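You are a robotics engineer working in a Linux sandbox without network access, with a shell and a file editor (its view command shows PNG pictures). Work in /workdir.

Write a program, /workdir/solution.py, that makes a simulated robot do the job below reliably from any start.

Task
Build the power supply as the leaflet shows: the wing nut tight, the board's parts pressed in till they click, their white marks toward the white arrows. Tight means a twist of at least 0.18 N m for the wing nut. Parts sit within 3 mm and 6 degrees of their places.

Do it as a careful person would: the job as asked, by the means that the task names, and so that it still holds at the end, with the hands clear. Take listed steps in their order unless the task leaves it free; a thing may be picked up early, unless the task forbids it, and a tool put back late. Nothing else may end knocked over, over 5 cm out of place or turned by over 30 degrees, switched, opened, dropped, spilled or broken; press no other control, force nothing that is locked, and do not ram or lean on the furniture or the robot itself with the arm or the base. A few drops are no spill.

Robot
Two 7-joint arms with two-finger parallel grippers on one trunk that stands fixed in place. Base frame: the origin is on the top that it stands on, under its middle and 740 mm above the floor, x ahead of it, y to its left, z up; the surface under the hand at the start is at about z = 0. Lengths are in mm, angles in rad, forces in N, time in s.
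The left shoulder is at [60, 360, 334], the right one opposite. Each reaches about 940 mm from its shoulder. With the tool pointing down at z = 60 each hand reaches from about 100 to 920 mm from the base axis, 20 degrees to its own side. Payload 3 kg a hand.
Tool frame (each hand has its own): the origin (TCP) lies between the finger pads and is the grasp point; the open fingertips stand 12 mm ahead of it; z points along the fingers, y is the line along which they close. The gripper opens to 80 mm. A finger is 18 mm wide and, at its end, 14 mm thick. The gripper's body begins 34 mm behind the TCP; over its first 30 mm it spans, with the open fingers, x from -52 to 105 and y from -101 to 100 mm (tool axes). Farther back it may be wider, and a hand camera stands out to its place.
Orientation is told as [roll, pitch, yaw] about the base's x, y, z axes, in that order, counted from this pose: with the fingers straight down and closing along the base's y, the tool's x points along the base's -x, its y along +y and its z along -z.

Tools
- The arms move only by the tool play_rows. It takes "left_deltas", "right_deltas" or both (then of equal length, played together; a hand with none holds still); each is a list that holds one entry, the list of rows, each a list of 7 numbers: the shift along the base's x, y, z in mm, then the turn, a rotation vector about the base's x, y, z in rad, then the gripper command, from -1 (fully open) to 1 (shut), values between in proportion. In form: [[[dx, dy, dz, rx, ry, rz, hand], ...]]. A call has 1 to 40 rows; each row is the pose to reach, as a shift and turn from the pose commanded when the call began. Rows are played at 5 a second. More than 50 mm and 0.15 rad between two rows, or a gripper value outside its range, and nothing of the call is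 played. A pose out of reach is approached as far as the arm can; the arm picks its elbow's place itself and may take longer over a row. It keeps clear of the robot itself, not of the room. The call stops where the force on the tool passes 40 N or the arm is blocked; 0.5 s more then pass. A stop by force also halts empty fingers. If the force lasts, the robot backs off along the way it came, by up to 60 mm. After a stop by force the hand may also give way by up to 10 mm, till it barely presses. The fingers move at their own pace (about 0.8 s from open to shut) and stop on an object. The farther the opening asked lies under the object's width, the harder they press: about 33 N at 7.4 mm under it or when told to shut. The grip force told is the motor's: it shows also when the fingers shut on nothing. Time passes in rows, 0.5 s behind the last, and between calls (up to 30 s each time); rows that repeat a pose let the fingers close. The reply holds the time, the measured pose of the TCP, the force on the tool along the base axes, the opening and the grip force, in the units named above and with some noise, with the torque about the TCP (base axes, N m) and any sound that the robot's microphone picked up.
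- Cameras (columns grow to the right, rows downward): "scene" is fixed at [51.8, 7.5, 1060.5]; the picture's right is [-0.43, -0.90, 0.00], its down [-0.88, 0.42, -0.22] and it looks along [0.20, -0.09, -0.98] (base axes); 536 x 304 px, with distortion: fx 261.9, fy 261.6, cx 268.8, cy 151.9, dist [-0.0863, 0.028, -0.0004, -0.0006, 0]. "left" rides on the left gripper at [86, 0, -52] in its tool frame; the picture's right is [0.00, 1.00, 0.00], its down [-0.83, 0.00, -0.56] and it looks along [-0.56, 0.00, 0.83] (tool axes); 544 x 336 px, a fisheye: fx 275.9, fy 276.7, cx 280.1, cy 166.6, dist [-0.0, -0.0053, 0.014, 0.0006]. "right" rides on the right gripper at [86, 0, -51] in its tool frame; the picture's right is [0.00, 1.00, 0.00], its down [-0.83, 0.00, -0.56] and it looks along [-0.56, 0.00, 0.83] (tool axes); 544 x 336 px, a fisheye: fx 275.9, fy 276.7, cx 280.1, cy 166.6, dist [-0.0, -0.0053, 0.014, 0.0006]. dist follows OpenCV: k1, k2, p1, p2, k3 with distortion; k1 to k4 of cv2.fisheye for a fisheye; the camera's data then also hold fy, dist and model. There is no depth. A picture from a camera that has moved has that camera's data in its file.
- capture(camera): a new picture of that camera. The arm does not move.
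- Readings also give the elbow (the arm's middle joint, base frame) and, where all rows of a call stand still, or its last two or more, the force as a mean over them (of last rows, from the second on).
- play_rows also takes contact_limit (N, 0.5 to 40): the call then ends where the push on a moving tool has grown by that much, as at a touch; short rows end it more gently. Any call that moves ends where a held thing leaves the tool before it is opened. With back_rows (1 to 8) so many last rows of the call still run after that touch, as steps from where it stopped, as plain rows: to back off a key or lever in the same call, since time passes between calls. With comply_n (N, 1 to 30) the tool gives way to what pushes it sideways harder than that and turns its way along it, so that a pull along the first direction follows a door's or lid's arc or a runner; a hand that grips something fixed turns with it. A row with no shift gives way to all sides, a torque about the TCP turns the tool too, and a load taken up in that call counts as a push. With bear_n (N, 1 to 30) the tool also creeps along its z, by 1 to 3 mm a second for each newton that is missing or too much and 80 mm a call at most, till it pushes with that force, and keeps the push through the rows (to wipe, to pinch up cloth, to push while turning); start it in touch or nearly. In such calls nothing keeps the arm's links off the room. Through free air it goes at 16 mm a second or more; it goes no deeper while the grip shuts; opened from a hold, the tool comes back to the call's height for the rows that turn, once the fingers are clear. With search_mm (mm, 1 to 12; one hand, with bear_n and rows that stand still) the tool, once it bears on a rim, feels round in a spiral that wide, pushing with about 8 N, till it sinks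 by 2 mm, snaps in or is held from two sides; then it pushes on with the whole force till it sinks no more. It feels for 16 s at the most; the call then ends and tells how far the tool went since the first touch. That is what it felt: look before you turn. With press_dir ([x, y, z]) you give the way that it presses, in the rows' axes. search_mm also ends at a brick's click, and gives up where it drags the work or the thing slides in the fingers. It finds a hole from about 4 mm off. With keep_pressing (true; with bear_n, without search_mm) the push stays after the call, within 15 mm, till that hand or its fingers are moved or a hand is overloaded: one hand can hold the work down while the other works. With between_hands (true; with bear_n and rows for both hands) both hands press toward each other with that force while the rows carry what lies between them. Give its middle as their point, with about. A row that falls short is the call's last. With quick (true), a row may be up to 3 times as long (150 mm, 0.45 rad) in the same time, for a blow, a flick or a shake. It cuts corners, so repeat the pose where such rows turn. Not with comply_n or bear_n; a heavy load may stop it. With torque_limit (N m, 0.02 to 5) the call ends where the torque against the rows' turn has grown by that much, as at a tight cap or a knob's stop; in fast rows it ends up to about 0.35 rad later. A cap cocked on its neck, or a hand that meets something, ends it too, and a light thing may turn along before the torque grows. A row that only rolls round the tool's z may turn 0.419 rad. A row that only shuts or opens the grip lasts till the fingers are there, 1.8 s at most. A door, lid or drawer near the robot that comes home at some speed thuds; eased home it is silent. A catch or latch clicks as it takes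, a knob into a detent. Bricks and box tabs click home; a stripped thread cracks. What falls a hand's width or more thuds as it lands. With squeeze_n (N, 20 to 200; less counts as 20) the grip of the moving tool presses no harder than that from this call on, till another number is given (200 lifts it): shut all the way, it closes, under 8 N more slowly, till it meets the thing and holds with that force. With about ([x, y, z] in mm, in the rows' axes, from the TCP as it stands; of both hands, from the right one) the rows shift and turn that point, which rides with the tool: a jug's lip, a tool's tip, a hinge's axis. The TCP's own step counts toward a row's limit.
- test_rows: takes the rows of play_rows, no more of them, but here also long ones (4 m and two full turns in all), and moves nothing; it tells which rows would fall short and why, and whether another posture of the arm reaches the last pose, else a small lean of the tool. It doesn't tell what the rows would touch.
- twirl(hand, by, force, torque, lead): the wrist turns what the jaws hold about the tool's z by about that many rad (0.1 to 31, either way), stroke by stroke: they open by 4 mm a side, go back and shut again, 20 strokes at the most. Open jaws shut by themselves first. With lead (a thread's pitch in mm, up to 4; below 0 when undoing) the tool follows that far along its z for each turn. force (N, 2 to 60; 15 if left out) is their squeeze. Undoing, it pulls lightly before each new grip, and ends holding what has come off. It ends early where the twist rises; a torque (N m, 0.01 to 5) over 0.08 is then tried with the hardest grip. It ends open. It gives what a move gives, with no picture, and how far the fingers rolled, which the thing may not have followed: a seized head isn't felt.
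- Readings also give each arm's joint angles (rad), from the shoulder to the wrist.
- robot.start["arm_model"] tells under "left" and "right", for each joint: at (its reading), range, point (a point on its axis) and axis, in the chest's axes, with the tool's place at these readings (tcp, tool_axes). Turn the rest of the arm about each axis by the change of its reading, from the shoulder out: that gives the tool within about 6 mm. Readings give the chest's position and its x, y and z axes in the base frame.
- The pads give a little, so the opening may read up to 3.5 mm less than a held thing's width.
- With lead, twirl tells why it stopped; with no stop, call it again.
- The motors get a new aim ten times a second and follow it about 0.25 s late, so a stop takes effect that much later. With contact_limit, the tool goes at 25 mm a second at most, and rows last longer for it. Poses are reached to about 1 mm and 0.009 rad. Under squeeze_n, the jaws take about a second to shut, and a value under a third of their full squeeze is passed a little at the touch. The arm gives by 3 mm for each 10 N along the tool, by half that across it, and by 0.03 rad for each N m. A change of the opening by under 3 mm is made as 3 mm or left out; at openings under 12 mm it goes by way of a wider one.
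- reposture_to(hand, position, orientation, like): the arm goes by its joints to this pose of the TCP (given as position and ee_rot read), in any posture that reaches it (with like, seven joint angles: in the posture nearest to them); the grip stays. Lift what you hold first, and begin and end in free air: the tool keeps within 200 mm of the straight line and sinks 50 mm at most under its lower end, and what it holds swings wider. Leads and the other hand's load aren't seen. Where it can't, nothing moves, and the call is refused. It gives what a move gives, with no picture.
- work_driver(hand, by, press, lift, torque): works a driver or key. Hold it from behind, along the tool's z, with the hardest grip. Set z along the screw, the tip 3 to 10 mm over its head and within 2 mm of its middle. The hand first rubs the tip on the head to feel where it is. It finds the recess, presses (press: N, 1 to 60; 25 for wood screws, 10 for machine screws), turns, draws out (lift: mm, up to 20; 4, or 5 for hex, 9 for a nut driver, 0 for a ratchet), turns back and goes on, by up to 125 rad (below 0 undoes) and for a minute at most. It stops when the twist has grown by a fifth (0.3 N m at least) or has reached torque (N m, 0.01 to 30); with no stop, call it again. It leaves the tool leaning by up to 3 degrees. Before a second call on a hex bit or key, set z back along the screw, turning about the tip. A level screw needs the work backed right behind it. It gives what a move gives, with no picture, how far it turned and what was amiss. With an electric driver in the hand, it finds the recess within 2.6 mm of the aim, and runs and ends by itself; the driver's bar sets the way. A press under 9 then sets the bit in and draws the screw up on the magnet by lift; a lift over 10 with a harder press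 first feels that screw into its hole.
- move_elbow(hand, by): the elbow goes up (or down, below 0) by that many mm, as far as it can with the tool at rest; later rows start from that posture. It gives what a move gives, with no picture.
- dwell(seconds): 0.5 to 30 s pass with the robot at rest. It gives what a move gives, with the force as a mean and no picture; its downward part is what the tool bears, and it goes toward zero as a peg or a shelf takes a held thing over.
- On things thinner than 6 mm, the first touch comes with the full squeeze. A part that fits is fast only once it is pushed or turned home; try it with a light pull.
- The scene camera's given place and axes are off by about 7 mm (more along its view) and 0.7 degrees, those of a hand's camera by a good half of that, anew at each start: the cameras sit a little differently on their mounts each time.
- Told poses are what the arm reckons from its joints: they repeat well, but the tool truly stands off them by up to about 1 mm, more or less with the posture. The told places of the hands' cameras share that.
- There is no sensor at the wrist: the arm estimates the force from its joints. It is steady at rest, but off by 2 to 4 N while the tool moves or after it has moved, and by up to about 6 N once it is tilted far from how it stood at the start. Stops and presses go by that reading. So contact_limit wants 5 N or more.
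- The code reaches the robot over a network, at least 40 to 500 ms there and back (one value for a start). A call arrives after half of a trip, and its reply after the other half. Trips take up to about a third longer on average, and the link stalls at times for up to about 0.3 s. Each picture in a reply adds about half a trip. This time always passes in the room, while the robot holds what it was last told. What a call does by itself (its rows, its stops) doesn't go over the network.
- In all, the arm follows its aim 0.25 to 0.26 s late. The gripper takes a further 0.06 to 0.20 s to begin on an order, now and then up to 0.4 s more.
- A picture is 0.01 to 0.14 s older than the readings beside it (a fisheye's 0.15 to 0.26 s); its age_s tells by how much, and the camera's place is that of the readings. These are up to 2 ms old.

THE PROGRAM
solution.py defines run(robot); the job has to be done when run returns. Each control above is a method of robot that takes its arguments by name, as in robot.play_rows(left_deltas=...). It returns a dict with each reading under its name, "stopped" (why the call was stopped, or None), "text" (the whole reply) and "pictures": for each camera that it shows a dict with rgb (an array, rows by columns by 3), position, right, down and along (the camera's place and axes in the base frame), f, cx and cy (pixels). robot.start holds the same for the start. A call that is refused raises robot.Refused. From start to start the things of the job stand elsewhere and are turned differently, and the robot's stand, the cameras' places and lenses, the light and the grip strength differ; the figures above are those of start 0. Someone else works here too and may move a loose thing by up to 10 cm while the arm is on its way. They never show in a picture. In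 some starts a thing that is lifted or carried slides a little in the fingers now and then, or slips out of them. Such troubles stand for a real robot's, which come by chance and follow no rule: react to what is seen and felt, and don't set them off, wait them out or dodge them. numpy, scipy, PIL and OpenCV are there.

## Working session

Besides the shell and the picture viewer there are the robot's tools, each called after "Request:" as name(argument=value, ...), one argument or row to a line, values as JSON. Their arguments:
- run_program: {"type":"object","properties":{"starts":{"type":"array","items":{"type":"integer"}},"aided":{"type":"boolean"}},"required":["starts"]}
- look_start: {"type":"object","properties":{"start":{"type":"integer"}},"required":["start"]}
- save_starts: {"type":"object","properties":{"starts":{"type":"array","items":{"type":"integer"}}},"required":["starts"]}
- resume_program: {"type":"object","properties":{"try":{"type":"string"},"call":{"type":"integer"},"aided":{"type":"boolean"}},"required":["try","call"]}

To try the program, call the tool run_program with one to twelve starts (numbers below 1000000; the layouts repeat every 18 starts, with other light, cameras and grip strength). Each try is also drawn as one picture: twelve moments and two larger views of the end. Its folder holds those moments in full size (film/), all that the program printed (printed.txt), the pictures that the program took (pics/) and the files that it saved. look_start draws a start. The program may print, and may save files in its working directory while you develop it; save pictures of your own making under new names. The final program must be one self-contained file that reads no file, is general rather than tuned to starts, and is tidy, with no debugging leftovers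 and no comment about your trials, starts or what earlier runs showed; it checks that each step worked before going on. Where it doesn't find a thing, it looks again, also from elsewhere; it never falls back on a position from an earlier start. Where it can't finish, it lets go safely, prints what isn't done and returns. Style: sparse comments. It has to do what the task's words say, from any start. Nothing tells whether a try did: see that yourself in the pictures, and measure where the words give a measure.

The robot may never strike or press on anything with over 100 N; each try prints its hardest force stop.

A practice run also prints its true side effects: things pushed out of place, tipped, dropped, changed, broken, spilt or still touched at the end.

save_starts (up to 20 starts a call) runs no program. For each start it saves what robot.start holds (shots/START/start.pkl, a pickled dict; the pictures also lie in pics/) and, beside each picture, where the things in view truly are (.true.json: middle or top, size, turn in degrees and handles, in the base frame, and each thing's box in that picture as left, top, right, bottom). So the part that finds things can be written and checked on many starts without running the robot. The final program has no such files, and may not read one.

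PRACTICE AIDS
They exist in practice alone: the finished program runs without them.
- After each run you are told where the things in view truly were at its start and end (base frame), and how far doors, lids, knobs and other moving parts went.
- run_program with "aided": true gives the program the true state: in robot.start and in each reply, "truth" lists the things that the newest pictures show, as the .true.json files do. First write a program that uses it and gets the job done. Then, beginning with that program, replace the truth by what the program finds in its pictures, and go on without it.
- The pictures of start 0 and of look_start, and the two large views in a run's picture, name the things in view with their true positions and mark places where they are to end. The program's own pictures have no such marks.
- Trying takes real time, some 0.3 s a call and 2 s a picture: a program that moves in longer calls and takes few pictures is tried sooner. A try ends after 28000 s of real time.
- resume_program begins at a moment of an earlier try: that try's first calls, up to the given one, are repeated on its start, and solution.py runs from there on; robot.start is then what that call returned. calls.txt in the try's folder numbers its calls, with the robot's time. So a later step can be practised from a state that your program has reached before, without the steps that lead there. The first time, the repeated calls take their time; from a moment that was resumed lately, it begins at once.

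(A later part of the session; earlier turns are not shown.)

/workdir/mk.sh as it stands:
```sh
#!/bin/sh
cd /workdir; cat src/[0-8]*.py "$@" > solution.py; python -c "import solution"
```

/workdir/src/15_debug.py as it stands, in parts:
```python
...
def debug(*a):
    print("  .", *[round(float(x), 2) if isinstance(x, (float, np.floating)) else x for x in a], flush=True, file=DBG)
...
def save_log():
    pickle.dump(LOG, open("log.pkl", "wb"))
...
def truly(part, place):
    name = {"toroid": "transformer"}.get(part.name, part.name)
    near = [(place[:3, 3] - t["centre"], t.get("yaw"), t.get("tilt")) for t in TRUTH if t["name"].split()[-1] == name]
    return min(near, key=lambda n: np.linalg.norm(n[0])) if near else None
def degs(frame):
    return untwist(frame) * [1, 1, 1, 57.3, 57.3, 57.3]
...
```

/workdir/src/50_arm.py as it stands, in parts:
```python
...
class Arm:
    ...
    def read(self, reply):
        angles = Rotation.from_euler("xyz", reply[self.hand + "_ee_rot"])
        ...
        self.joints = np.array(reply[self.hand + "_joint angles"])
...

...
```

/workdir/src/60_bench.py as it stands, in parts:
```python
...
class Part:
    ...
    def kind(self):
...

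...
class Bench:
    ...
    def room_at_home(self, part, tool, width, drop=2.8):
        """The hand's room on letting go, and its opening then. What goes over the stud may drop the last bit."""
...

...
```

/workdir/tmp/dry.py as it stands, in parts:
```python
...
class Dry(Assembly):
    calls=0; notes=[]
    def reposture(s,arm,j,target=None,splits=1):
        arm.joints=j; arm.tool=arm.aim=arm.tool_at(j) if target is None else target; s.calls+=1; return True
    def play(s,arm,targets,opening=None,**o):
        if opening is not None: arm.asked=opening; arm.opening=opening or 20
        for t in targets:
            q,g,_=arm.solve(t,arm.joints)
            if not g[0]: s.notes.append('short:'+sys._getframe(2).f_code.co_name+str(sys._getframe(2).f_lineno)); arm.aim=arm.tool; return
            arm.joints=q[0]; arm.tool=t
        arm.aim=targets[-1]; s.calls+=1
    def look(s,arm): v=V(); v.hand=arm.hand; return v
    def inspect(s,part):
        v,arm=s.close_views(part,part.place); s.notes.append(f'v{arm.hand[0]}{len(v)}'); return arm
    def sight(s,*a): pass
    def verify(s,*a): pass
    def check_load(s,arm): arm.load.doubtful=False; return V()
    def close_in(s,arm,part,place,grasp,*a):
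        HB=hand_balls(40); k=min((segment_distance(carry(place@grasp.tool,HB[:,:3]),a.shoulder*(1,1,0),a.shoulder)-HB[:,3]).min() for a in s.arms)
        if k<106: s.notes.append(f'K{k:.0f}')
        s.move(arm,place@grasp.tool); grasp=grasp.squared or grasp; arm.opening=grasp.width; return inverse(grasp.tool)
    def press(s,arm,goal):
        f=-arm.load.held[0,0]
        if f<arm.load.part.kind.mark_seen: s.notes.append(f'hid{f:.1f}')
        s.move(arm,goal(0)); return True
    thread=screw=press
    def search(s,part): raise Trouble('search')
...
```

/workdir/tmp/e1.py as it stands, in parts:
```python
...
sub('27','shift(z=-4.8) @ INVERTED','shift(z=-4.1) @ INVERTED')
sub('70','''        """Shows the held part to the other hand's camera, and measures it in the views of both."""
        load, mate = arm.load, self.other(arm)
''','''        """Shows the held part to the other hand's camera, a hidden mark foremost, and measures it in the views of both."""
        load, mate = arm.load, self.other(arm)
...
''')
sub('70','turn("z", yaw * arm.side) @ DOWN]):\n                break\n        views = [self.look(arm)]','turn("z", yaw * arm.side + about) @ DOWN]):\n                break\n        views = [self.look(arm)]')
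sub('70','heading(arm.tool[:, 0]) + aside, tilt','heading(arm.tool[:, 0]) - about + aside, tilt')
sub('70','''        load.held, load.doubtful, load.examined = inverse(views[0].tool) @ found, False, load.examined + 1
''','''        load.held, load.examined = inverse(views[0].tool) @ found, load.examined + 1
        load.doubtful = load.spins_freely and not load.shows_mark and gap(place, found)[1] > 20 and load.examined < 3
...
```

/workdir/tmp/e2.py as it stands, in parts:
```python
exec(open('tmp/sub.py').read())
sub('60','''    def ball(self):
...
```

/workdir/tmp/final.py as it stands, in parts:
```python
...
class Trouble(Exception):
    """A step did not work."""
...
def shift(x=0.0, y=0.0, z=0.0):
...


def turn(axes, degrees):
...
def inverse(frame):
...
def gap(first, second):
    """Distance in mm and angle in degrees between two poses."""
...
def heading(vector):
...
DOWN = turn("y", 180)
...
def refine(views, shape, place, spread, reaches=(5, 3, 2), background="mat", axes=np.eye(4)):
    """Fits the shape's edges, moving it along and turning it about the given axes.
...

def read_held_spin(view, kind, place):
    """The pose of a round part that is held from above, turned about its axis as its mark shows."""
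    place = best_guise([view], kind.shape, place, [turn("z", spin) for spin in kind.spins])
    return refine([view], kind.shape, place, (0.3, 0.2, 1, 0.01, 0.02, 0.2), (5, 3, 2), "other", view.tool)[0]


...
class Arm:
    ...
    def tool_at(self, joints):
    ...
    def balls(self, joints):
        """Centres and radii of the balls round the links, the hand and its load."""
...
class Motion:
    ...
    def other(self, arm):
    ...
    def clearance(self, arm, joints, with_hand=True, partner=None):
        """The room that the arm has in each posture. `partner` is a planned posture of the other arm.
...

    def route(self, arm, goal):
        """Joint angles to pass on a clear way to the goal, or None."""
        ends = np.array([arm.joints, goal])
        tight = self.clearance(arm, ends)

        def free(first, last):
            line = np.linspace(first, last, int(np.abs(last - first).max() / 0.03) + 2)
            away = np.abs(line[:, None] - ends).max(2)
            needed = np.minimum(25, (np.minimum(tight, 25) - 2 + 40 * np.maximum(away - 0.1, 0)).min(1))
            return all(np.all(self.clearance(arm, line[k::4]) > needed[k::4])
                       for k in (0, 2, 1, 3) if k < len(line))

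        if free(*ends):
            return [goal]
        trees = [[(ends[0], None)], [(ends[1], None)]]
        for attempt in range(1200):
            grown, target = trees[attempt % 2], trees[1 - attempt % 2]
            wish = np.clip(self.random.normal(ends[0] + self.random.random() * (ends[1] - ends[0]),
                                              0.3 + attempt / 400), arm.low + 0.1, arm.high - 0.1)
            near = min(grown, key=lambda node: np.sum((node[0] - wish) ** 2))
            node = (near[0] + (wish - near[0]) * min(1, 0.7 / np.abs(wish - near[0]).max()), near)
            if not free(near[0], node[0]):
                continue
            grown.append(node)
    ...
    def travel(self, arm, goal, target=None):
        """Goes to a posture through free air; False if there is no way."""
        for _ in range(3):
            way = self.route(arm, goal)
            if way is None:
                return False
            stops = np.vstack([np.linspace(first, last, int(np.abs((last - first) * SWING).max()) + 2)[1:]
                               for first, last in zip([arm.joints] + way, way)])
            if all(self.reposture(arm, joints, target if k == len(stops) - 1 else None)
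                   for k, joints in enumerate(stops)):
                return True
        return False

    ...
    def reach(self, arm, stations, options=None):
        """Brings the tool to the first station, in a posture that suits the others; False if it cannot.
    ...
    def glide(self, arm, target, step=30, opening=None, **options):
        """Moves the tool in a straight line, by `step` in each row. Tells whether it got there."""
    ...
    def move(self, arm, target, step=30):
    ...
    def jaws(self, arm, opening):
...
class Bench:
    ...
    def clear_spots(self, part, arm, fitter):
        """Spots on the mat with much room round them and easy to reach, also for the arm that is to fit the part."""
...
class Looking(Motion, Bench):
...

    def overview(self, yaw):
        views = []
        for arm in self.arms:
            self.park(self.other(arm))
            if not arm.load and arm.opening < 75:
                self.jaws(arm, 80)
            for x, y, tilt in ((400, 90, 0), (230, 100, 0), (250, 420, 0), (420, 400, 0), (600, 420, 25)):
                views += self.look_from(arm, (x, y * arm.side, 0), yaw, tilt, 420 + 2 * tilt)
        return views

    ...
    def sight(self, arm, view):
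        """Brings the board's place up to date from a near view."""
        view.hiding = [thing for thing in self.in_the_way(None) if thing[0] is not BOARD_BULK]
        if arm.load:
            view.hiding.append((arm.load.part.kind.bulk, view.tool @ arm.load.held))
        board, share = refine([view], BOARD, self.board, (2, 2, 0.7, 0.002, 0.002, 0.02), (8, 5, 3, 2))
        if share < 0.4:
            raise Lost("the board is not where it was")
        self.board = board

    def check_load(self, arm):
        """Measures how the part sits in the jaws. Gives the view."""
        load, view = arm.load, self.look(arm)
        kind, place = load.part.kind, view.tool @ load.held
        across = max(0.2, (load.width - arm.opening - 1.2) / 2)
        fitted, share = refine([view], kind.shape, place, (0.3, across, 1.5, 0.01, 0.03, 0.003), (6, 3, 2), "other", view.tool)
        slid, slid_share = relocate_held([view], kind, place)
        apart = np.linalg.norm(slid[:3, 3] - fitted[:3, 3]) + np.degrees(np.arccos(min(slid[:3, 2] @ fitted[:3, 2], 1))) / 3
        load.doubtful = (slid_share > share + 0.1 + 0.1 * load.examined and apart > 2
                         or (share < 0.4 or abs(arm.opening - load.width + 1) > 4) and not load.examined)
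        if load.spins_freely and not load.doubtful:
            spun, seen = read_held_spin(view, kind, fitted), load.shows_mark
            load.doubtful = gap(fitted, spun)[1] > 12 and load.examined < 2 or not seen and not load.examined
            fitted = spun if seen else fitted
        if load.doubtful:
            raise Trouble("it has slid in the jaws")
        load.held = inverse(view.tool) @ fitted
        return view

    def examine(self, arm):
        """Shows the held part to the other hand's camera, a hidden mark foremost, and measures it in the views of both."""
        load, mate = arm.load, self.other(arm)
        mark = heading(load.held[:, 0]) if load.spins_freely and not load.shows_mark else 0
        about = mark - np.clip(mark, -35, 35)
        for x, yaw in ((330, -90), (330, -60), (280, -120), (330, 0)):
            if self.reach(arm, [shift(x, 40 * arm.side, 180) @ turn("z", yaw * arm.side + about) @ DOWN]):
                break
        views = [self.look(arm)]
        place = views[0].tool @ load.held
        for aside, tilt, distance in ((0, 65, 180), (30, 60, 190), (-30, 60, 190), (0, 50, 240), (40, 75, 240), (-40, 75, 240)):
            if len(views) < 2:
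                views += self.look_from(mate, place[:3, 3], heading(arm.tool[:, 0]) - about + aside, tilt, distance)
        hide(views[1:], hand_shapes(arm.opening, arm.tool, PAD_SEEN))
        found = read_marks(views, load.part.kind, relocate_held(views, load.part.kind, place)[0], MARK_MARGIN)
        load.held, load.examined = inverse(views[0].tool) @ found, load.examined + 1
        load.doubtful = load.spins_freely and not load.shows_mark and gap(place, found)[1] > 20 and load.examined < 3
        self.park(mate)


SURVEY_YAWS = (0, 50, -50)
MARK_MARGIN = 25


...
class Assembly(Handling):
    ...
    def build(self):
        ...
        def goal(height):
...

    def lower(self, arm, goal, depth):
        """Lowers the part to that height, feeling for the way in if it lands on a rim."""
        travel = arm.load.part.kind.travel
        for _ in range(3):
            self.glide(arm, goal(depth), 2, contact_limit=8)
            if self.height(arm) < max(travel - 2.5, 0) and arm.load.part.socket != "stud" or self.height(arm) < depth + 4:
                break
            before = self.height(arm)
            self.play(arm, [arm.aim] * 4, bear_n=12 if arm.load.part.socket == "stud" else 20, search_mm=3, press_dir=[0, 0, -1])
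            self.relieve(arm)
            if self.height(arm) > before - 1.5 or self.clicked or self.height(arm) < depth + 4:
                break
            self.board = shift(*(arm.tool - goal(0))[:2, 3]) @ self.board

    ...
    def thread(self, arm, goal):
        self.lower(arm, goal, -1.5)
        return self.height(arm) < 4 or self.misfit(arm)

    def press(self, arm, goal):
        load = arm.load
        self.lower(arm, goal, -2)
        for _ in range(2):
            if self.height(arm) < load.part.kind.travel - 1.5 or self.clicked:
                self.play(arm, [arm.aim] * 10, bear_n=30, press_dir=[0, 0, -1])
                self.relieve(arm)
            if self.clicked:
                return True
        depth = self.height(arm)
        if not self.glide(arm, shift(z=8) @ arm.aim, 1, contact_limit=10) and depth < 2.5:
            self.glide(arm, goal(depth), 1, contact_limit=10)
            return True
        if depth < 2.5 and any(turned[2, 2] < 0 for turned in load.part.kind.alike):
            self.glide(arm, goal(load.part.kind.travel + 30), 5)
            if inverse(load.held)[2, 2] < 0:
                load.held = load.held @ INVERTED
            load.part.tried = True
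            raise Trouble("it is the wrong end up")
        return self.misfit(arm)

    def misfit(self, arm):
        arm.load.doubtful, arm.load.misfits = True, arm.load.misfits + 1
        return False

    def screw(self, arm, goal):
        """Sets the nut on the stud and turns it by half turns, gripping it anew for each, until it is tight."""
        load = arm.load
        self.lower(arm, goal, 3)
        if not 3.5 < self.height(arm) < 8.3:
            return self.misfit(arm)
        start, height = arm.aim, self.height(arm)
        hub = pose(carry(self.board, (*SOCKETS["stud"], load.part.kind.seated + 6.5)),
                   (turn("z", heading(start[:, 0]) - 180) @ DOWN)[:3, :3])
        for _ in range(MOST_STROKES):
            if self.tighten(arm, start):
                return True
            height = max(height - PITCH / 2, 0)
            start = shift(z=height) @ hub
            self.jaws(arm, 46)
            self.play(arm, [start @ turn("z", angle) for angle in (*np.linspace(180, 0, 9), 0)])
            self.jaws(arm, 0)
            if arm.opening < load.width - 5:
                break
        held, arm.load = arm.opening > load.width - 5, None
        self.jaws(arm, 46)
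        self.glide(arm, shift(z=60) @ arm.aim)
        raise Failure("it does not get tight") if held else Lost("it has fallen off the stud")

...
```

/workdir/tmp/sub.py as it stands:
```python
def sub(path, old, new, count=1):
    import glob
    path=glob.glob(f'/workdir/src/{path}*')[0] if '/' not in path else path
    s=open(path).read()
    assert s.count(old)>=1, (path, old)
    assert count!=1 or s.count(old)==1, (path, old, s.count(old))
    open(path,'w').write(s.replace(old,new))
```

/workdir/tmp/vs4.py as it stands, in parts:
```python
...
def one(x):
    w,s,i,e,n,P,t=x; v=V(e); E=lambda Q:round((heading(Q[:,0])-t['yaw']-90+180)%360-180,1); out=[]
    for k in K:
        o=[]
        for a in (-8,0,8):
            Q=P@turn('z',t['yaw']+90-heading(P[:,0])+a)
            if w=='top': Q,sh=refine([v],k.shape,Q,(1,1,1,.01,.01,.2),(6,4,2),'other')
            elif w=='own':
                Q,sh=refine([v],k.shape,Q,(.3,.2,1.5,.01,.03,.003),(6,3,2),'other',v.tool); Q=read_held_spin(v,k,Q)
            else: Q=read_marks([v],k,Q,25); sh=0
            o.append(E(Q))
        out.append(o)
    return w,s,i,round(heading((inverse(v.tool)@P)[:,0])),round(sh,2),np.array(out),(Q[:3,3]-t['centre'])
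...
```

View /workdir/tmp/a.png

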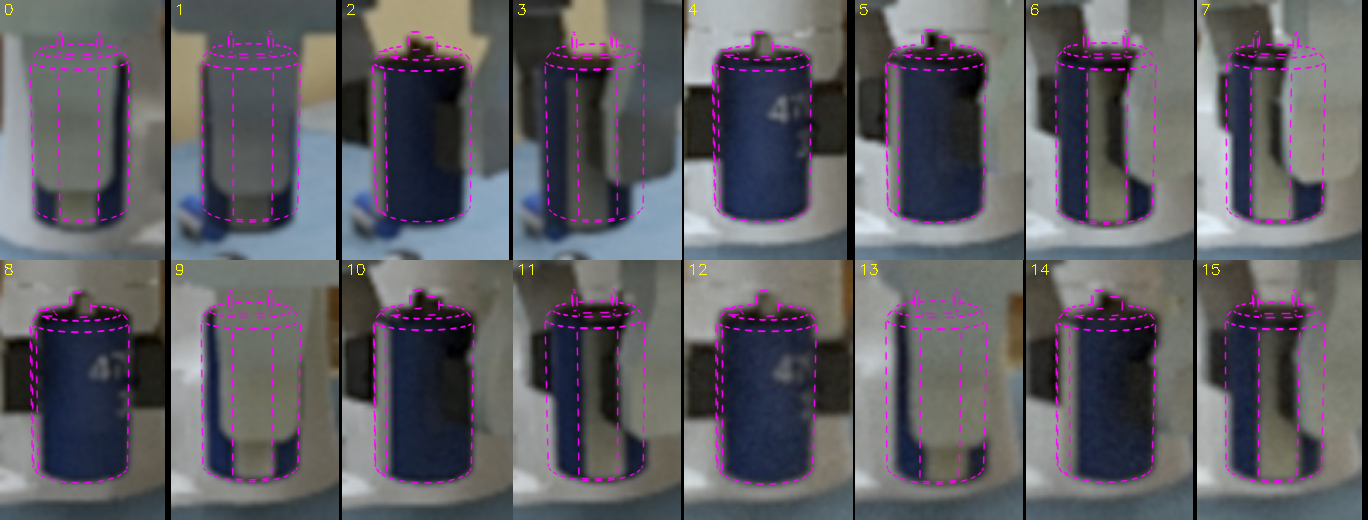

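```bash
cd /workdir && cat > tmp/e3.py <<'E'
exec(open('tmp/sub.py').read())
sub('70','''        """Shows the held part to the other hand's camera, a hidden mark foremost, and measures it in the views of both."""
        load, mate = arm.load, self.other(arm)
        mark = heading(load.held[:, 0]) if load.spins_freely and not load.shows_mark else 0
        about = mark - np.clip(mark, -35, 35)
''','''        """Shows the held part to the other hand's camera, and measures it in the views of both."""
        load, mate = arm.load, self.other(arm)
''')
sub('70','turn("z", yaw * arm.side + about) @ DOWN]):','turn("z", yaw * arm.side) @ DOWN]):')
sub('70','heading(arm.tool[:, 0]) - about + aside, tilt','heading(arm.tool[:, 0]) + aside, tilt')
sub('70','''        load.held, load.examined = inverse(views[0].tool) @ found, load.examined + 1
        load.doubtful = load.spins_freely and not load.shows_mark and gap(place, found)[1] > 20 and load.examined < 3
''','''        load.held, load.doubtful, load.examined = inverse(views[0].tool) @ found, False, load.examined + 1
''')
sub('70','''        if load.spins_freely and not load.doubtful:
            spun, seen = read_held_spin(view, kind, fitted), load.shows_mark
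            load.doubtful = gap(fitted, spun)[1] > 12 and load.examined < 2 or not seen and not load.examined
            debug("spin", seen, load.held[0, 0], heading((inverse(fitted) @ spun)[:, 0]), heading(spun[:, 0]) - 90)
            fitted = spun if seen else fitted
''','''        if load.spins_freely and load.shows_mark and not load.doubtful:
            spun = read_spin(view, kind, fitted, (0.3, 0.2, 1))
            debug("spin", load.held[0, 0], heading((inverse(fitted) @ spun)[:, 0]), heading(spun[:, 0]) - 90)
            fitted, load.doubtful = spun, gap(fitted, spun)[1] > 12 and load.examined < 2
''')
sub('36','''def read_held_spin(view, kind, place):
    """The pose of a round part that is held from above, turned about its axis as its mark shows."""
''','''def read_spin(view, kind, place, play):
    """The pose of an upright round part under the hand, turned about its axis as its mark shows."""
''')
sub('36','(0.3, 0.2, 1, 0.01, 0.02, 0.2), (5, 3, 2)','(*play, 0.01, 0.02, 0.2), (5, 3, 2)')
sub('80','''        load = arm.load
        self.lower(arm, goal, -2)
''','''        load = arm.load
        if load.spins_freely and not load.shows_mark:
            self.align_mark(arm, goal)
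        self.lower(arm, goal, -2)
''')
sub('80','''    def misfit(self, arm):
''','''    def align_mark(self, arm, goal):
        """Stands the part loosely in its socket to read from above the mark that the hand hides, and turns it right."""
        load, part = arm.load, arm.load.part
        self.lower(arm, goal, 2.5)
        grip, height = arm.aim, self.height(arm)
        if self.clicked or height > part.kind.travel - 3:
            return
        arm.load, part.place = None, grip @ load.held
        self.jaws(arm, self.room_at_home(part, goal(0), load.width)[1])
        self.move(arm, shift(z=70) @ grip, 15)
        view = self.look(arm)
        place = refine([view], part.kind.shape, part.place, (1, 1, 2, 0.02, 0.02, 0.03), (6, 4, 2), "other")[0]
        spin = heading((inverse(part.place) @ read_spin(view, part.kind, place, (1, 1, 1)))[:, 0])
        debug("align", height, spin, heading(part.place[:, 0]) + spin - 90, truly(part, place))
        self.move(arm, grip, 15)
        self.jaws(arm, 0)
        arm.load, part.place, load.held = load, None, load.held @ turn("z", spin)
        if abs(spin) > 15:
            self.glide(arm, shift(z=part.kind.travel + 30) @ grip, 10)
            raise Trouble("its mark points elsewhere")
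        self.move(arm, goal(height), 2)

    def misfit(self, arm):
''')
sub('70','''    def overview(self, yaw):
        views = []
        for arm in self.arms:
''','''    def overview(self, yaw):
        """Views of the whole bench; only of its middle while a part is held."""
        views, carrying = [], [arm for arm in self.arms if arm.load]
        for arm in carrying or self.arms:
''')
sub('70','''            for x, y, tilt in ((400, 90, 0), (230, 100, 0), (250, 420, 0), (420, 400, 0), (600, 420, 25)):
''','''            for x, y, tilt in MIDDLE_STATIONS + ([] if carrying else OUTER_STATIONS):
''')
sub('70','''SURVEY_YAWS = (0, 50, -50)
''','''SURVEY_YAWS = (0, 50, -50)
MIDDLE_STATIONS, OUTER_STATIONS = [(400, 90, 0), (230, 100, 0)], [(250, 420, 0), (420, 400, 0), (600, 420, 25)]
''')
E
python tmp/e3.py; sed -i 's/read_held_spin(v,k,Q)/read_spin(v,k,Q,(.3,.2,1))/' tmp/vs4.py; sed -n 25,80p tmp/dry.py; sed -n 124,139p src/60_bench.py; grep -n "def balls" -A14 src/50_arm.py; grep -A12 Traceback runs/031_start12/dbg.txt | head -20
```

```text
            q,g,_=arm.solve(t,arm.joints)
            if not g[0]: s.notes.append('short:'+sys._getframe(2).f_code.co_name+str(sys._getframe(2).f_lineno)); arm.aim=arm.tool; return
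            arm.joints=q[0]; arm.tool=t
        arm.aim=targets[-1]; s.calls+=1
    def look(s,arm): v=V(); v.hand=arm.hand; return v
    def inspect(s,part):
        v,arm=s.close_views(part,part.place); s.notes.append(f'v{arm.hand[0]}{len(v)}'); return arm
    def sight(s,*a): pass
    def verify(s,*a): pass
    def check_load(s,arm): arm.load.doubtful=False; return V()
    def close_in(s,arm,part,place,grasp,*a):
        HB=hand_balls(40); k=min((segment_distance(carry(place@grasp.tool,HB[:,:3]),a.shoulder*(1,1,0),a.shoulder)-HB[:,3]).min() for a in s.arms)
        if k<106: s.notes.append(f'K{k:.0f}')
        s.move(arm,place@grasp.tool); grasp=grasp.squared or grasp; arm.opening=grasp.width; return inverse(grasp.tool)
    def press(s,arm,goal):
        f=-arm.load.held[0,0]
        if f<arm.load.part.kind.mark_seen: s.notes.append(f'hid{f:.1f}')
        s.move(arm,goal(0)); return True
    thread=screw=press
    def search(s,part): raise Trouble('search')
verbose=len(sys.argv)>3
for s in eval(sys.argv[1]):
    c=Dry(R); bench(c,s%18,np.random.default_rng(s)); out=[]
    def dbg(*a):
        if verbose: print(*a)
        if a[0]=='plan': c.notes.append(a[1][5:8]+a[2][0].upper()+(str(a[3][3]) if len(a[3])>3 else ''))
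        if a[0] in('TROUBLE','no route'): c.notes.append(str(a[-1])[:20] if a[0]=='TROUBLE' else 'noroute')
        if a[0]=='drag': c.notes.append(f'drag{a[1][0]}{a[2][:2].round()}{a[3]:.0f}/{a[4]:.0f}')
        if a[0]=='lay': c.notes.append(f'lay{a[2]}')
    prod.debug=dbg; prod.MOST_STEPS=6
    for a in c.arms: c.reposture(a,a.parking(np.zeros(3)))
    for part in c.parts:
        if len(sys.argv)<3 or sys.argv[2]=='all' or part.name in sys.argv[2]:
            t=time.time(); c.notes=[]; c.calls=0
            try: c.persist(lambda: c.advance(part), lambda: part.fitted is not None)
            except Failure as e: c.notes.append('FAILED')
            for a in c.arms: a.load=None
            if len(c.notes)>2 or time.time()-t>25 or len(sys.argv)>2: out.append(f"{part.name[:4]} {' '.join(c.notes)} {time.time()-t:.0f}s")
        part.place=None; part.fitted=shift(*SOCKETS[part.socket],part.kind.seated)
    print(s,' | '.join(out),flush=True)
        """The painted things that may show behind a part."""
        things = [(BOARD, self.board)] + [(HOLDER, self.holder)] * (self.holder is not None)
        return things + [(part.kind.shape, self.board @ part.fitted) for part in self.parts
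                         if part.fitted is not None and part is not but]

    def is_raised(self, spot):
        """Whether what lies at the spot may be lying on the board or on the holder."""
        return any(shape.distance(place, np.array([[*spot[:2], 5]]))[0] < 12
                   for shape, place in self.things() if shape in (BOARD_BULK, HOLDER_BULK))

    def homes(self, part, held):
        """The poses in which the part is home with the hand above it."""
        middle = self.board @ shift(*SOCKETS[part.socket], part.kind.seated)
        homes = [middle @ turned for turned in part.alike if lean(turned @ inverse(held) @ DOWN) < part.kind.most_lean + 14]
        if part.kind.round and homes:
            start = heading((homes[0] @ inverse(held))[:, 1])
103:    def balls(self, joints):
104-        """Centres and radii of the balls round the links, the hand and its load."""
105-        spins, offsets = self.links(joints)
106-        carried = np.vstack([hand_balls(self.opening)] + ([self.load.ball()] if self.load else []))
107-        centres = np.vstack([self.link_centres, carry(self.rest_tool, carried[:, :3])])
108-        carriers = np.r_[CARRIERS, [6] * len(carried)]
109-        return ((spins[:, carriers] @ centres[..., None])[..., 0] + offsets[:, carriers],
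110-                np.r_[LINK_BALLS[:, 4], carried[:, 3]])
111-
112-    def parking(self, spot):
113-        """A posture out of the way. If the other hand is to work near this arm's base, it turns its back on the spot."""
114-        ahead, inward = (spot[:2] - self.shoulder[:2]) * (1, -self.side)
115-        if np.hypot(ahead, inward) < 290:
116-            return np.r_[np.clip(np.arctan2(inward, ahead) - np.pi, -2.7, -1.3), FOLDED]
117-        return np.r_[min(self.joints[0], -1.3) if np.abs(self.joints[1:] - FOLDED).max() < 0.2 else -1.3, FOLDED]
  . Traceback (most recent call last):
  File "solution.py", line 2619, in drills
    debug("DRILL picked", want, heading(arm.load.held[:, 0]), spin_error(cap, arm.tool @ arm.load.held))
                                        ^^^^^^^^^^^^^
AttributeError: 'NoneType' object has no attribute 'held'

  . locate [(0.0, 0.02, 90), (0.0, 0.03, 90), (0.0, 0.04, 0), (0.01, 0.09, 31), (0.0, 0.06, 23), (0.0, 0.06, 40), (0.01, 0.06, 47), (0.01, 0.08, 17)]
  . locate [(0.0, 0.03, 90), (0.0, 0.05, 90), (0.0, 0.05, 0), (0.01, 0.1, 26), (0.01, 0.07, 45), (0.01, 0.08, 37), (0.0, 0.06, 55), (0.01, 0.09, 17)]
  . inspect capacitor 2 0.1 -2.02 [467.11 439.46  24.45] 25.9 (array([-54.89,  -0.54,   0.45]), 5.0, 0)
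  . TROUBLE it is not where it was
  . board 49936.79
  . leaflet 40749.08
  . holder 7151.92
```

```bash
cd /workdir && cat > tmp/e4.py <<'E'
exec(open('tmp/sub.py').read())
sub('80','''    def lower(self, arm, goal, depth):
''','''    def lower(self, arm, goal, depth, push):
''')
sub('80','bear_n=12 if arm.load.part.socket == "stud" else 20, search_mm=3','bear_n=push, search_mm=3')
sub('80','self.lower(arm, goal, -1.5)','self.lower(arm, goal, -1.5, 12)')
sub('80','self.lower(arm, goal, -2)','self.lower(arm, goal, -2, 20)')
sub('80','self.lower(arm, goal, 3)','self.lower(arm, goal, 3, 12)')
sub('80','self.lower(arm, goal, 2.5)','self.lower(arm, goal, 2.5, 8)')
s=open('tmp/dry.py').read()
s=s.replace("        arm.joints=j; arm.tool","""        if arm.load:
            P=np.array([arm.tool_at(q)[:3,3] for q in np.linspace(arm.joints,j,8)]); s.path.append(P)
        arm.joints=j; arm.tool""").replace("calls=0; notes=[]","calls=0; notes=[]; path=[]").replace("c.notes=[]; c.calls=0","c.notes=[]; c.calls=0; c.path=[]")
s=s.replace("            for a in c.arms: a.load=None\n","""            for a in c.arms: a.load=None
            if c.path:
                P=np.vstack(c.path); y0=abs(P[0,1])
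                if np.abs(P[:,1]).max()>max(500,y0+25) or P[:,2].max()>400 or P[:,0].min()<min(110,P[0,0]-25): c.notes+=[f'SWING y{y0:.0f}->{np.abs(P[:,1]).max():.0f} z{P[:,2].max():.0f} x{P[:,0].min():.0f}','','']
""")
open('tmp/dry.py','w').write(s)
E
python tmp/e4.py; export OMP_NUM_THREADS=1; (timeout 560 python tmp/dry.py "range(0,18,2)" > tmp/d0.txt 2>&1 &  timeout 560 python tmp/dry.py "range(1,18,2)" > tmp/d1.txt 2>&1; wait); cat tmp/d0.txt tmp/d1.txt | cut -c1-420
```

```text
0 disc vl2 fitL short:pick212 4s | nut vl2 staR lay15 vl2 fitL 5s | capa vr2 movR lay0 vl2 hanL 14s | capa vr2 movR lay0 vl2 hanL 14s | rela vr2 hanR short:pick212 4s
2 nut vr2 staR lay18 vl2 fitL SWING y34->362 z446 x170   6s | capa vr2 hanL K104 12s | card vr2 fitL SWING y345->348 z467 x263   3s | fuse vr2 movR-7 lay3 vl2 movL lay21 vl2 fitL 16s
4 nut vr2 staR lay18 vl2 fitL 5s | rela vr2 movR lay0 vr2 hanR 10s
6 nut vl2 staL lay15 vl2 fitL 5s | capa vr2 hanR hid-0.9 7s | sink vr2 hanR short:pick212 5s | fuse vr2 fitR SWING y468->510 z250 x293   3s
8 seat vl2 movR14 K104 lay0 vr2 fitR SWING y213->609 z510 x110   11s | nut vl2 staL lay15 vl2 fitR SWING y333->333 z531 x285   7s | capa vr2 dragl[-13.  48.]28/30 vr2 movR lay0 vr2 fitR SWING y209->502 z322 x154   15s | fuse vr2 movR lay12 vr2 hanR SWING y293->550 z494 x208   10s | rela vr2 hanR short:pick212 8s | plug vr2 hanR short:pick212 6s
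10 nut vl2 staL lay15 vl2 fitL 5s | capa vr2 hanR SWING y131->131 z424 x134   4s | knob vr2 fitR SWING y169->169 z423 x299   2s
12 nut vl2 staR lay15 vr2 fitR SWING y224->505 z302 x284   6s | sink vr2 hanR SWING y91->104 z452 x197   5s | fuse vr2 movR lay0 vr2 fitR SWING y305->500 z202 x136   7s | rela vl2 movL lay0 vl2 hanL 13s | plug vr2 movR lay0 vr2 hanR 12s
14 nut vl2 staL lay21 vl2 fitR 7s | capa vr2 hanR SWING y446->446 z503 x321   8s | knob vr2 fitR SWING y185->185 z437 x249   2s
1 nut vl2 staL lay18 vl2 fitL SWING y297->662 z193 x385   5s | fuse vr2 fitR SWING y150->258 z411 x249   2s | plug vr2 movR lay0 vr2 hanR SWING y164->405 z423 x334   12s
3 seat vl2 fitR K104 6s | nut vl2 staL lay15 vl2 fitL 5s | capa vr2 movR lay0 vr2 fitR SWING y221->502 z713 x170   9s | capa vr2 hanR SWING y416->416 z522 x325   5s | sink vr2 movR lay0 vr2 hanR SWING y42->569 z339 x329   14s
5 toro vl2 fitL SWING y255->401 z400 x385   3s | nut vl2 staL lay18 vl2 fitL 4s | capa vr2 hanR SWING y380->583 z312 x323   4s
7 nut vl2 movL lay0 vl2 staL lay15 vl2 fitL 9s
9 nut vl2 staL lay18 vl2 fitL 6s | capa vr2 movR lay0 vl2 hanL SWING y211->211 z234 x73   14s | capa vl2 movL K104 lay0 vl2 hanL SWING y371->484 z402 x222   12s | sink vr2 hanR short:pick212 10s | knob vr2 movR lay12 vr2 hanR SWING y226->504 z274 x193   11s | plug vr2 movR lay0 vl2 hanR 12s
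11 nut vl2 staL lay15 vl2 fitR 7s | capa vr2 hanR SWING y142->198 z546 x109   5s | plug vr2 movR lay0 vl2 hanR 14s
13 nut vl2 staL lay15 vl2 fitL 4s | capa vr2 hanR SWING y564->564 z490 x321   4s
15 nut vl2 staL lay15 vl2 fitL 5s | capa vr2 hanR SWING y284->284 z439 x207   8s
17 nut vl2 staL lay27 vl2 fitL SWING y120->618 z430 x385   4s | capa vr2 movR lay0 vl2 hanL 13s | knob vr2 movR lay12 vr2 hanR SWING y508->558 z174 x214   14s
```

```bash
cd /workdir && cat > tmp/e5.py <<'E'
exec(open('tmp/sub.py').read())
sub('55','''    def route(self, arm, goal):
        """Joint angles to pass on a clear way to the goal, or None."""
        ends = np.array([arm.joints, goal])
        tight = self.clearance(arm, ends)
''','''    def carrying_room(self, arm, joints):
        """Like the clearance, but it also keeps the load low over the mat, where it is found again if it slips."""
        x, y, z = arm.balls(joints)[0][:, -1].T
        return np.minimum(self.clearance(arm, joints), 25 + np.min([x - 120, 510 - np.abs(y), 340 - z], 0) / 4)

    def route(self, arm, goal, room, attempts):
        """Joint angles to pass on a clear way to the goal, or None."""
        ends = np.array([arm.joints, goal])
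        tight = room(arm, ends)
''')
sub('55','np.all(self.clearance(arm, line[k::4]) > needed[k::4])\n                       for k','np.all(room(arm, line[k::4]) > needed[k::4]) for k')
sub('55','range(1200)','range(attempts)')
sub('55','''            way = self.route(arm, goal)
''','''            way = arm.load and self.route(arm, goal, self.carrying_room, 500) or self.route(arm, goal, self.clearance, 1200)
''')
E
python tmp/e5.py; export OMP_NUM_THREADS=1; sed -i "s/x{P\[:,0\].min():.0f}'/x{P[:,0].min():.0f} n{len(c.path)}'/" tmp/dry.py; (timeout 560 python tmp/dry.py "range(0,18,2)" > tmp/d0.txt 2>&1 &  timeout 560 python tmp/dry.py "range(1,18,2)" > tmp/d1.txt 2>&1; wait); cat tmp/d0.txt tmp/d1.txt | cut -c1-420
```

```text
0 disc vl2 fitL short:pick212 4s | nut vl2 staR lay15 vl2 fitL 5s | capa vr2 movR lay0 vl2 hanL 13s | capa vr2 movR lay0 vl2 hanL 13s | rela vr2 hanR short:pick212 3s
2 nut vr2 staR lay18 vl2 fitL 6s | capa vr2 hanL K104 11s | fuse vr2 movR-7 lay3 vl2 movL lay21 vl2 fitL 14s
4 nut vr2 staR lay18 vl2 fitL 5s | rela vr2 movR lay0 vr2 hanR 10s
6 nut vl2 staL lay15 vl2 fitL 4s | capa vr2 hanR hid-0.9 6s | sink vr2 hanR short:pick212 7s | knob vr2 movR lay0 vl2 fitL 17s
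8 seat vl2 movR14 K104 lay0 vr2 fitR SWING y213->501 z346 x110 n7   12s | toro vl2 hanL 26s | nut vl2 staL lay15 vl2 fitR 9s | capa vr2 dragl[-13.  48.]28/30 vr2 movR lay0 vr2 fitR 15s | fuse vr2 movR lay12 vr2 hanR SWING y293->506 z178 x150 n8   11s
10 nut vl2 staL lay15 vl2 fitL 6s | rela vr2 hanR short:pick212 3s
12 nut vl2 staR lay15 vr2 fitR SWING y224->505 z302 x284 n6   7s | fuse vr2 movR lay0 vr2 fitR SWING y305->500 z202 x136 n6   8s | rela vl2 movL lay0 vl2 hanL 12s | plug vr2 movR lay0 vr2 hanR 12s
1 nut vl2 staL lay18 vl2 fitL 5s | plug vr2 movR lay0 vr2 hanR 11s
3 seat vl2 fitR K104 6s | nut vl2 staL lay15 vl2 fitL 4s | capa vr2 movR lay0 vr2 fitR SWING y221->502 z208 x170 n7   9s | sink vr2 movR lay0 vr2 hanR 14s
5 nut vl2 staL lay18 vl2 fitL 3s
7 nut vl2 movL lay0 vl2 staL lay15 vl2 fitL 8s
9 nut vl2 staL lay18 vl2 fitL 5s | capa vr2 movR lay0 vl2 hanL 13s | capa vr2 movR lay0 vl2 fitL 9s | sink vr2 hanR short:pick212 9s | knob vr2 movR lay12 vr2 hanR SWING y226->504 z197 x193 n8   12s | plug vr2 movR lay0 vr2 hanR 11s
11 nut vl2 staL lay15 vl2 fitR 8s | plug vr2 movR lay0 vr2 hanR 12s
13 nut vl2 staL lay15 vl2 fitL 5s | card vr2 fitR K104 short:pick212 2s
15 nut vl2 staL lay15 vl2 fitL 6s
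17 nut vl2 staL lay27 vl2 fitL 4s | capa vr2 movR lay0 vl2 hanL 15s | knob vr2 movR lay12 vl2 hanL 15s
```

```bash
cd /workdir && cat > tmp/e6.py <<'E'
exec(open('tmp/sub.py').read())
sub('55','25 + np.min([x - 120, 510 - np.abs(y), 340 - z], 0) / 4)','25 + np.min([x - 120, 510 - np.abs(y), 340 - z], 0).clip(-70) / 4)')
E
python tmp/e6.py; export OMP_NUM_THREADS=1; (timeout 400 python tmp/dry.py "[14]" > tmp/d0.txt 2>&1 &  timeout 400 python tmp/dry.py "[16]" > tmp/d1.txt 2>&1; wait); cat tmp/d0.txt tmp/d1.txt | cut -c1-420
cat > exp5.py <<'E'


import traceback, resource
class Drill(Assembly):
    errors = [8, 40, -8]
    dropped = False
    def press(self, arm, goal):
        load = arm.load
        if load.spins_freely and not hasattr(load.part, "drilled"):
            load.part.drilled = True
            load.held = load.held @ turn("z", self.errors.pop(0))
            if np.abs(degs(inverse(arm.aim) @ goal(0))[5]) < 20:
                self.move(arm, goal(load.part.kind.travel + 3), 5)
                self.align_mark(arm, goal)
            else:
                self.align_mark(arm, lambda h: goal(h) @ load.held @ turn("z", -40) @ inverse(load.held))
        return super().press(arm, goal)
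    def fit(self, arm, home, postures):
        part = arm.load.part
        if part.name == "card" and not self.dropped:
            self.dropped = True
            for spot in self.clear_spots(part, arm, arm)[:60:2]:
                if self.reach(arm, [shift(*spot[:2], 130) @ turn("z", 30) @ turn("x", 15) @ DOWN]): break
            arm.load = None
            return self.jaws(arm, 70)
        return super().fit(arm, home, postures)
def run(robot):
    t0=time.time(); c=Drill(robot)
    try: c.build()
    except Exception: print(traceback.format_exc())
    finally:
        save_log()
    print('end',time.time()-t0,time.process_time(),c.reply['time'],resource.getrusage(resource.RUSAGE_SELF).ru_maxrss//1024)
E
./mk.sh exp5.py && python fin.py tmp/final.py
```

```text
14 nut vl2 staL lay21 vl2 fitR 8s
16 nut vl2 movL lay0 vl2 staL lay15 vl2 fitL 8s | rela vr2 movR lay0 vr2 hanR 12s | plug vr2 movR lay0 vr2 hanR 12s
lines 2549 unused [] long []
odds_table {'row'}
```

Request:
run_program(
  starts=[34,37,38,45,49],
  aided=true,
)

```text
start 34: the program ran to its end; ended at 1760 s after 815 calls; force stops 0; side effects: none; picture: runs/032_start34/film.png
truly, at the start (base frame, mm): transformer seat middle [285.0, 374.0, 8.0], turned 159.0 degrees; toroid transformer middle [467.0, 280.0, 14.0], turned -99.0 degrees; clamp disc middle [492.0, 385.0, 8.0], turned 162.0 degrees; wing nut middle [384.0, 234.0, 7.0], turned -22.0 degrees; can capacitor middle [433.0, -270.0, 13.0], turned 168.0 degrees; can capacitor middle [442.0, 76.0, 13.0], turned -166.0 degrees; regulator card middle [274.0, -266.0, 35.0], turned -92.0 degrees; heat sink middle [554.0, -196.0, 11.0], turned -77.0 degrees; cartridge fuse middle [464.0, -327.0, 5.0], turned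 164.0 degrees; plug-in relay middle [463.0, -63.0, 14.0], turned -98.0 degrees; pointer knob middle [420.0, -460.0, 10.0], turned -151.0 degrees; terminal plug middle [321.0, -218.0, 8.0], turned 150.0 degrees; power supply leaflet middle [618.0, 96.0, 133.0], turned -90.0 degrees; power supply chassis middle [335.0, 20.0, 30.0], turned -90.0 degrees; parts holder middle [275.0, -294.0, 11.0], turned -92.0 degrees
truly, at the end (base frame, mm): transformer seat middle [336.0, 132.0, 16.0], turned 8.0 degrees; toroid transformer middle [336.0, 132.0, 26.0], turned -104.0 degrees; clamp disc middle [335.0, 132.0, 41.0], turned 97.0 degrees; wing nut middle [335.0, 132.0, 57.0], turned 107.0 degrees; can capacitor middle [371.0, 2.0, 40.0], turned -90.0 degrees; can capacitor middle [371.0, 54.0, 40.0], turned -90.0 degrees; regulator card middle [141.0, 262.0, 3.0], turned -77.0 degrees; heat sink middle [554.0, -196.0, 11.0], turned -77.0 degrees; plug-in relay middle [463.0, -63.0, 14.0], turned -98.0 degrees; pointer knob middle [420.0, -460.0, 10.0], turned -151.0 degrees; terminal plug middle [321.0, -218.0, 8.0], turned 150.0 degrees
Stopped: no hand gets at it.
Not done: card (not fitted), sink (not fitted), fuse (not fitted), relay (not fitted), knob (not fitted), plug (not fitted)
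end 1150.9985649585724 340.036215313 1759.8 566

start 37: the program ran to its end; ended at 1523 s after 732 calls; force stops 2, the hardest at 40 N; side effects: none; picture: runs/032_start37/film.png
truly, at the start (base frame, mm): transformer seat middle [465.0, 452.0, 8.0], turned 172.0 degrees; toroid transformer middle [196.0, 138.0, 14.0], turned -172.0 degrees; clamp disc middle [427.0, 262.0, 8.0], turned 26.0 degrees; wing nut middle [607.0, 292.0, 7.0], turned 82.0 degrees; can capacitor middle [607.0, -318.0, 13.0], turned -22.0 degrees; can capacitor middle [516.0, -355.0, 13.0], turned -137.0 degrees; regulator card middle [400.0, -265.0, 35.0], turned -98.0 degrees; heat sink middle [372.0, -451.0, 11.0], turned 170.0 degrees; cartridge fuse middle [255.0, -150.0, 5.0], turned 30.0 degrees; plug-in relay middle [266.0, -375.0, 14.0], turned 73.0 degrees; pointer knob middle [530.0, -259.0, 10.0], turned 169.0 degrees; terminal plug middle [530.0, -163.0, 8.0], turned 162.0 degrees; parts holder middle [399.0, -293.0, 11.0], turned -98.0 degrees; power supply leaflet middle [662.0, 2.0, 133.0], turned -89.0 degrees; power supply chassis middle [385.0, 20.0, 30.0], turned -90.0 degrees
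truly, at the end (base frame, mm): transformer seat middle [385.0, 132.0, 16.0], turned 80.0 degrees; toroid transformer middle [386.0, 132.0, 26.0], turned 68.0 degrees; clamp disc middle [385.0, 132.0, 41.0], turned 23.0 degrees; wing nut middle [385.0, 133.0, 57.0], turned -65.0 degrees; can capacitor middle [421.0, 3.0, 40.0], turned -90.0 degrees; can capacitor middle [421.0, 55.0, 40.0], turned -91.0 degrees; regulator card middle [711.0, -730.0, 3.0], turned -150.0 degrees; heat sink middle [372.0, -451.0, 11.0], turned 170.0 degrees; cartridge fuse middle [255.0, -150.0, 5.0], turned 30.0 degrees; plug-in relay middle [266.0, -375.0, 14.0], turned 73.0 degrees; pointer knob middle [530.0, -259.0, 10.0], turned 169.0 degrees; terminal plug middle [530.0, -163.0, 8.0], turned 162.0 degrees
Stopped: no hand gets at it.
Not done: card (not fitted), sink (not fitted), fuse (not fitted), relay (not fitted), knob (not fitted), plug (not fitted)
end 1067.419005393982 359.060090467 1523.2 560

start 38: the program ran to its end; ended at 2785 s after 1438 calls; force stops 3, the hardest at 40 N; side effects: none; picture: runs/032_start38/film.png
truly, at the start (base frame, mm): transformer seat middle [381.0, 259.0, 8.0], turned 14.0 degrees; toroid transformer middle [290.0, 140.0, 14.0], turned -106.0 degrees; clamp disc middle [497.0, 302.0, 8.0], turned 46.0 degrees; wing nut middle [133.0, -35.0, 7.0], turned 92.0 degrees; can capacitor middle [419.0, 48.0, 13.0], turned 49.0 degrees; can capacitor middle [104.0, -224.0, 13.0], turned -158.0 degrees; regulator card middle [261.0, -345.0, 35.0], turned -91.0 degrees; heat sink middle [132.0, -149.0, 11.0], turned 92.0 degrees; cartridge fuse middle [159.0, -464.0, 5.0], turned 117.0 degrees; plug-in relay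 middle [325.0, -534.0, 14.0], turned 88.0 degrees; pointer knob middle [502.0, -393.0, 10.0], turned -6.0 degrees; terminal plug middle [386.0, -259.0, 8.0], turned -76.0 degrees; power supply leaflet middle [571.0, 5.0, 133.0], turned -89.0 degrees; parts holder middle [264.0, -373.0, 11.0], turned -91.0 degrees; power supply chassis middle [285.0, -80.0, 30.0], turned -90.0 degrees
truly, at the end (base frame, mm): transformer seat middle [286.0, 32.0, 16.0], turned -52.0 degrees; toroid transformer middle [286.0, 33.0, 26.0], turned 102.0 degrees; clamp disc middle [285.0, 32.0, 41.0], turned 46.0 degrees; wing nut middle [285.0, 32.0, 57.0], turned 107.0 degrees; can capacitor middle [321.0, -46.0, 40.0], turned -90.0 degrees; can capacitor middle [321.0, -98.0, 40.0], turned -90.0 degrees; regulator card middle [318.0, -150.0, 41.0], turned -90.0 degrees; heat sink middle [320.0, -204.0, 31.0], turned -90.0 degrees; cartridge fuse middle [249.0, -46.0, 30.0], turned 90.0 degrees; plug-in relay middle [249.0, -98.0, 36.0], turned -90.0 degrees; pointer knob middle [248.0, -150.0, 35.0], turned -90.0 degrees; terminal plug middle [248.0, -204.0, 31.0], turned -90.0 degrees
The power supply is built.
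end 1970.9102478027344 547.138791686 2785.1 622

start 45: the program ran to its end; ended at 1927 s after 1088 calls; force stops 0; side effects: none; picture: runs/032_start45/film.png
truly, at the start (base frame, mm): transformer seat middle [497.0, 267.0, 8.0], turned 163.0 degrees; toroid transformer middle [165.0, -53.0, 14.0], turned -157.0 degrees; clamp disc middle [407.0, 179.0, 8.0], turned -177.0 degrees; wing nut middle [236.0, 272.0, 7.0], turned -85.0 degrees; can capacitor middle [200.0, -370.0, 13.0], turned -2.0 degrees; can capacitor middle [526.0, -211.0, 13.0], turned -94.0 degrees; regulator card middle [372.0, -384.0, 35.0], turned -88.0 degrees; heat sink middle [210.0, -532.0, 11.0], turned -146.0 degrees; cartridge fuse middle [452.0, -378.0, 5.0], turned 35.0 degrees; plug-in relay middle [516.0, -404.0, 14.0], turned 123.0 degrees; pointer knob middle [182.0, -261.0, 10.0], turned 102.0 degrees; terminal plug middle [345.0, -499.0, 13.0], turned -2.0 degrees; power supply leaflet middle [667.0, -58.0, 133.0], turned -86.0 degrees; parts holder middle [376.0, -412.0, 11.0], turned -88.0 degrees; power supply chassis middle [385.0, -80.0, 30.0], turned -90.0 degrees
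truly, at the end (base frame, mm): transformer seat middle [386.0, 32.0, 16.0], turned 73.0 degrees; toroid transformer middle [386.0, 32.0, 26.0], turned -155.0 degrees; clamp disc middle [386.0, 32.0, 41.0], turned 125.0 degrees; wing nut middle [385.0, 32.0, 57.0], turned 110.0 degrees; can capacitor middle [421.0, -46.0, 40.0], turned -89.0 degrees; can capacitor middle [421.0, -98.0, 40.0], turned -89.0 degrees; regulator card middle [419.0, -150.0, 41.0], turned -90.0 degrees; heat sink middle [421.0, -204.0, 31.0], turned 90.0 degrees; cartridge fuse middle [349.0, -46.0, 30.0], turned -90.0 degrees; plug-in relay middle [349.0, -98.0, 36.0], turned -90.0 degrees; pointer knob middle [349.0, -150.0, 35.0], turned -89.0 degrees; terminal plug middle [349.0, -204.0, 31.0], turned -90.0 degrees
The power supply is built.
end 1339.8029837608337 285.284799348 1926.8 570

start 49: the program ran to its end; ended at 1807 s after 950 calls; force stops 0; side effects: none; picture: runs/032_start49/film.png
truly, at the start (base frame, mm): transformer seat middle [237.0, 163.0, 8.0], turned 129.0 degrees; toroid transformer middle [376.0, 171.0, 14.0], turned -98.0 degrees; clamp disc middle [153.0, 58.0, 8.0], turned 165.0 degrees; wing nut middle [519.0, 315.0, 7.0], turned -152.0 degrees; can capacitor middle [344.0, -284.0, 13.0], turned 46.0 degrees; can capacitor middle [395.0, -559.0, 13.0], turned -10.0 degrees; regulator card middle [263.0, -384.0, 35.0], turned -85.0 degrees; heat sink middle [378.0, -369.0, 11.0], turned -92.0 degrees; cartridge fuse middle [446.0, -439.0, 5.0], turned 117.0 degrees; plug-in relay middle [159.0, -60.0, 14.0], turned -71.0 degrees; pointer knob middle [460.0, -337.0, 10.0], turned -156.0 degrees; terminal plug middle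 [245.0, -576.0, 8.0], turned 158.0 degrees; power supply leaflet middle [527.0, -35.0, 133.0], turned -88.0 degrees; power supply chassis middle [285.0, -80.0, 30.0], turned -90.0 degrees; parts holder middle [268.0, -412.0, 11.0], turned -85.0 degrees
truly, at the end (base frame, mm): transformer seat middle [286.0, 32.0, 16.0], turned 6.0 degrees; toroid transformer middle [286.0, 32.0, 26.0], turned -99.0 degrees; clamp disc middle [285.0, 32.0, 41.0], turned -73.0 degrees; wing nut middle [285.0, 32.0, 57.0], turned 112.0 degrees; can capacitor middle [321.0, -46.0, 40.0], turned -89.0 degrees; can capacitor middle [321.0, -98.0, 40.0], turned -88.0 degrees; regulator card middle [319.0, -150.0, 41.0], turned -89.0 degrees; heat sink middle [321.0, -204.0, 31.0], turned 90.0 degrees; cartridge fuse middle [249.0, -46.0, 30.0], turned -90.0 degrees; plug-in relay middle [249.0, -98.0, 36.0], turned -90.0 degrees; pointer knob middle [249.0, -150.0, 35.0], turned -90.0 degrees; terminal plug middle [249.0, -205.0, 31.0], turned -90.0 degrees
The power supply is built.
end 1208.8214809894562 250.437265694 1806.8 555
```

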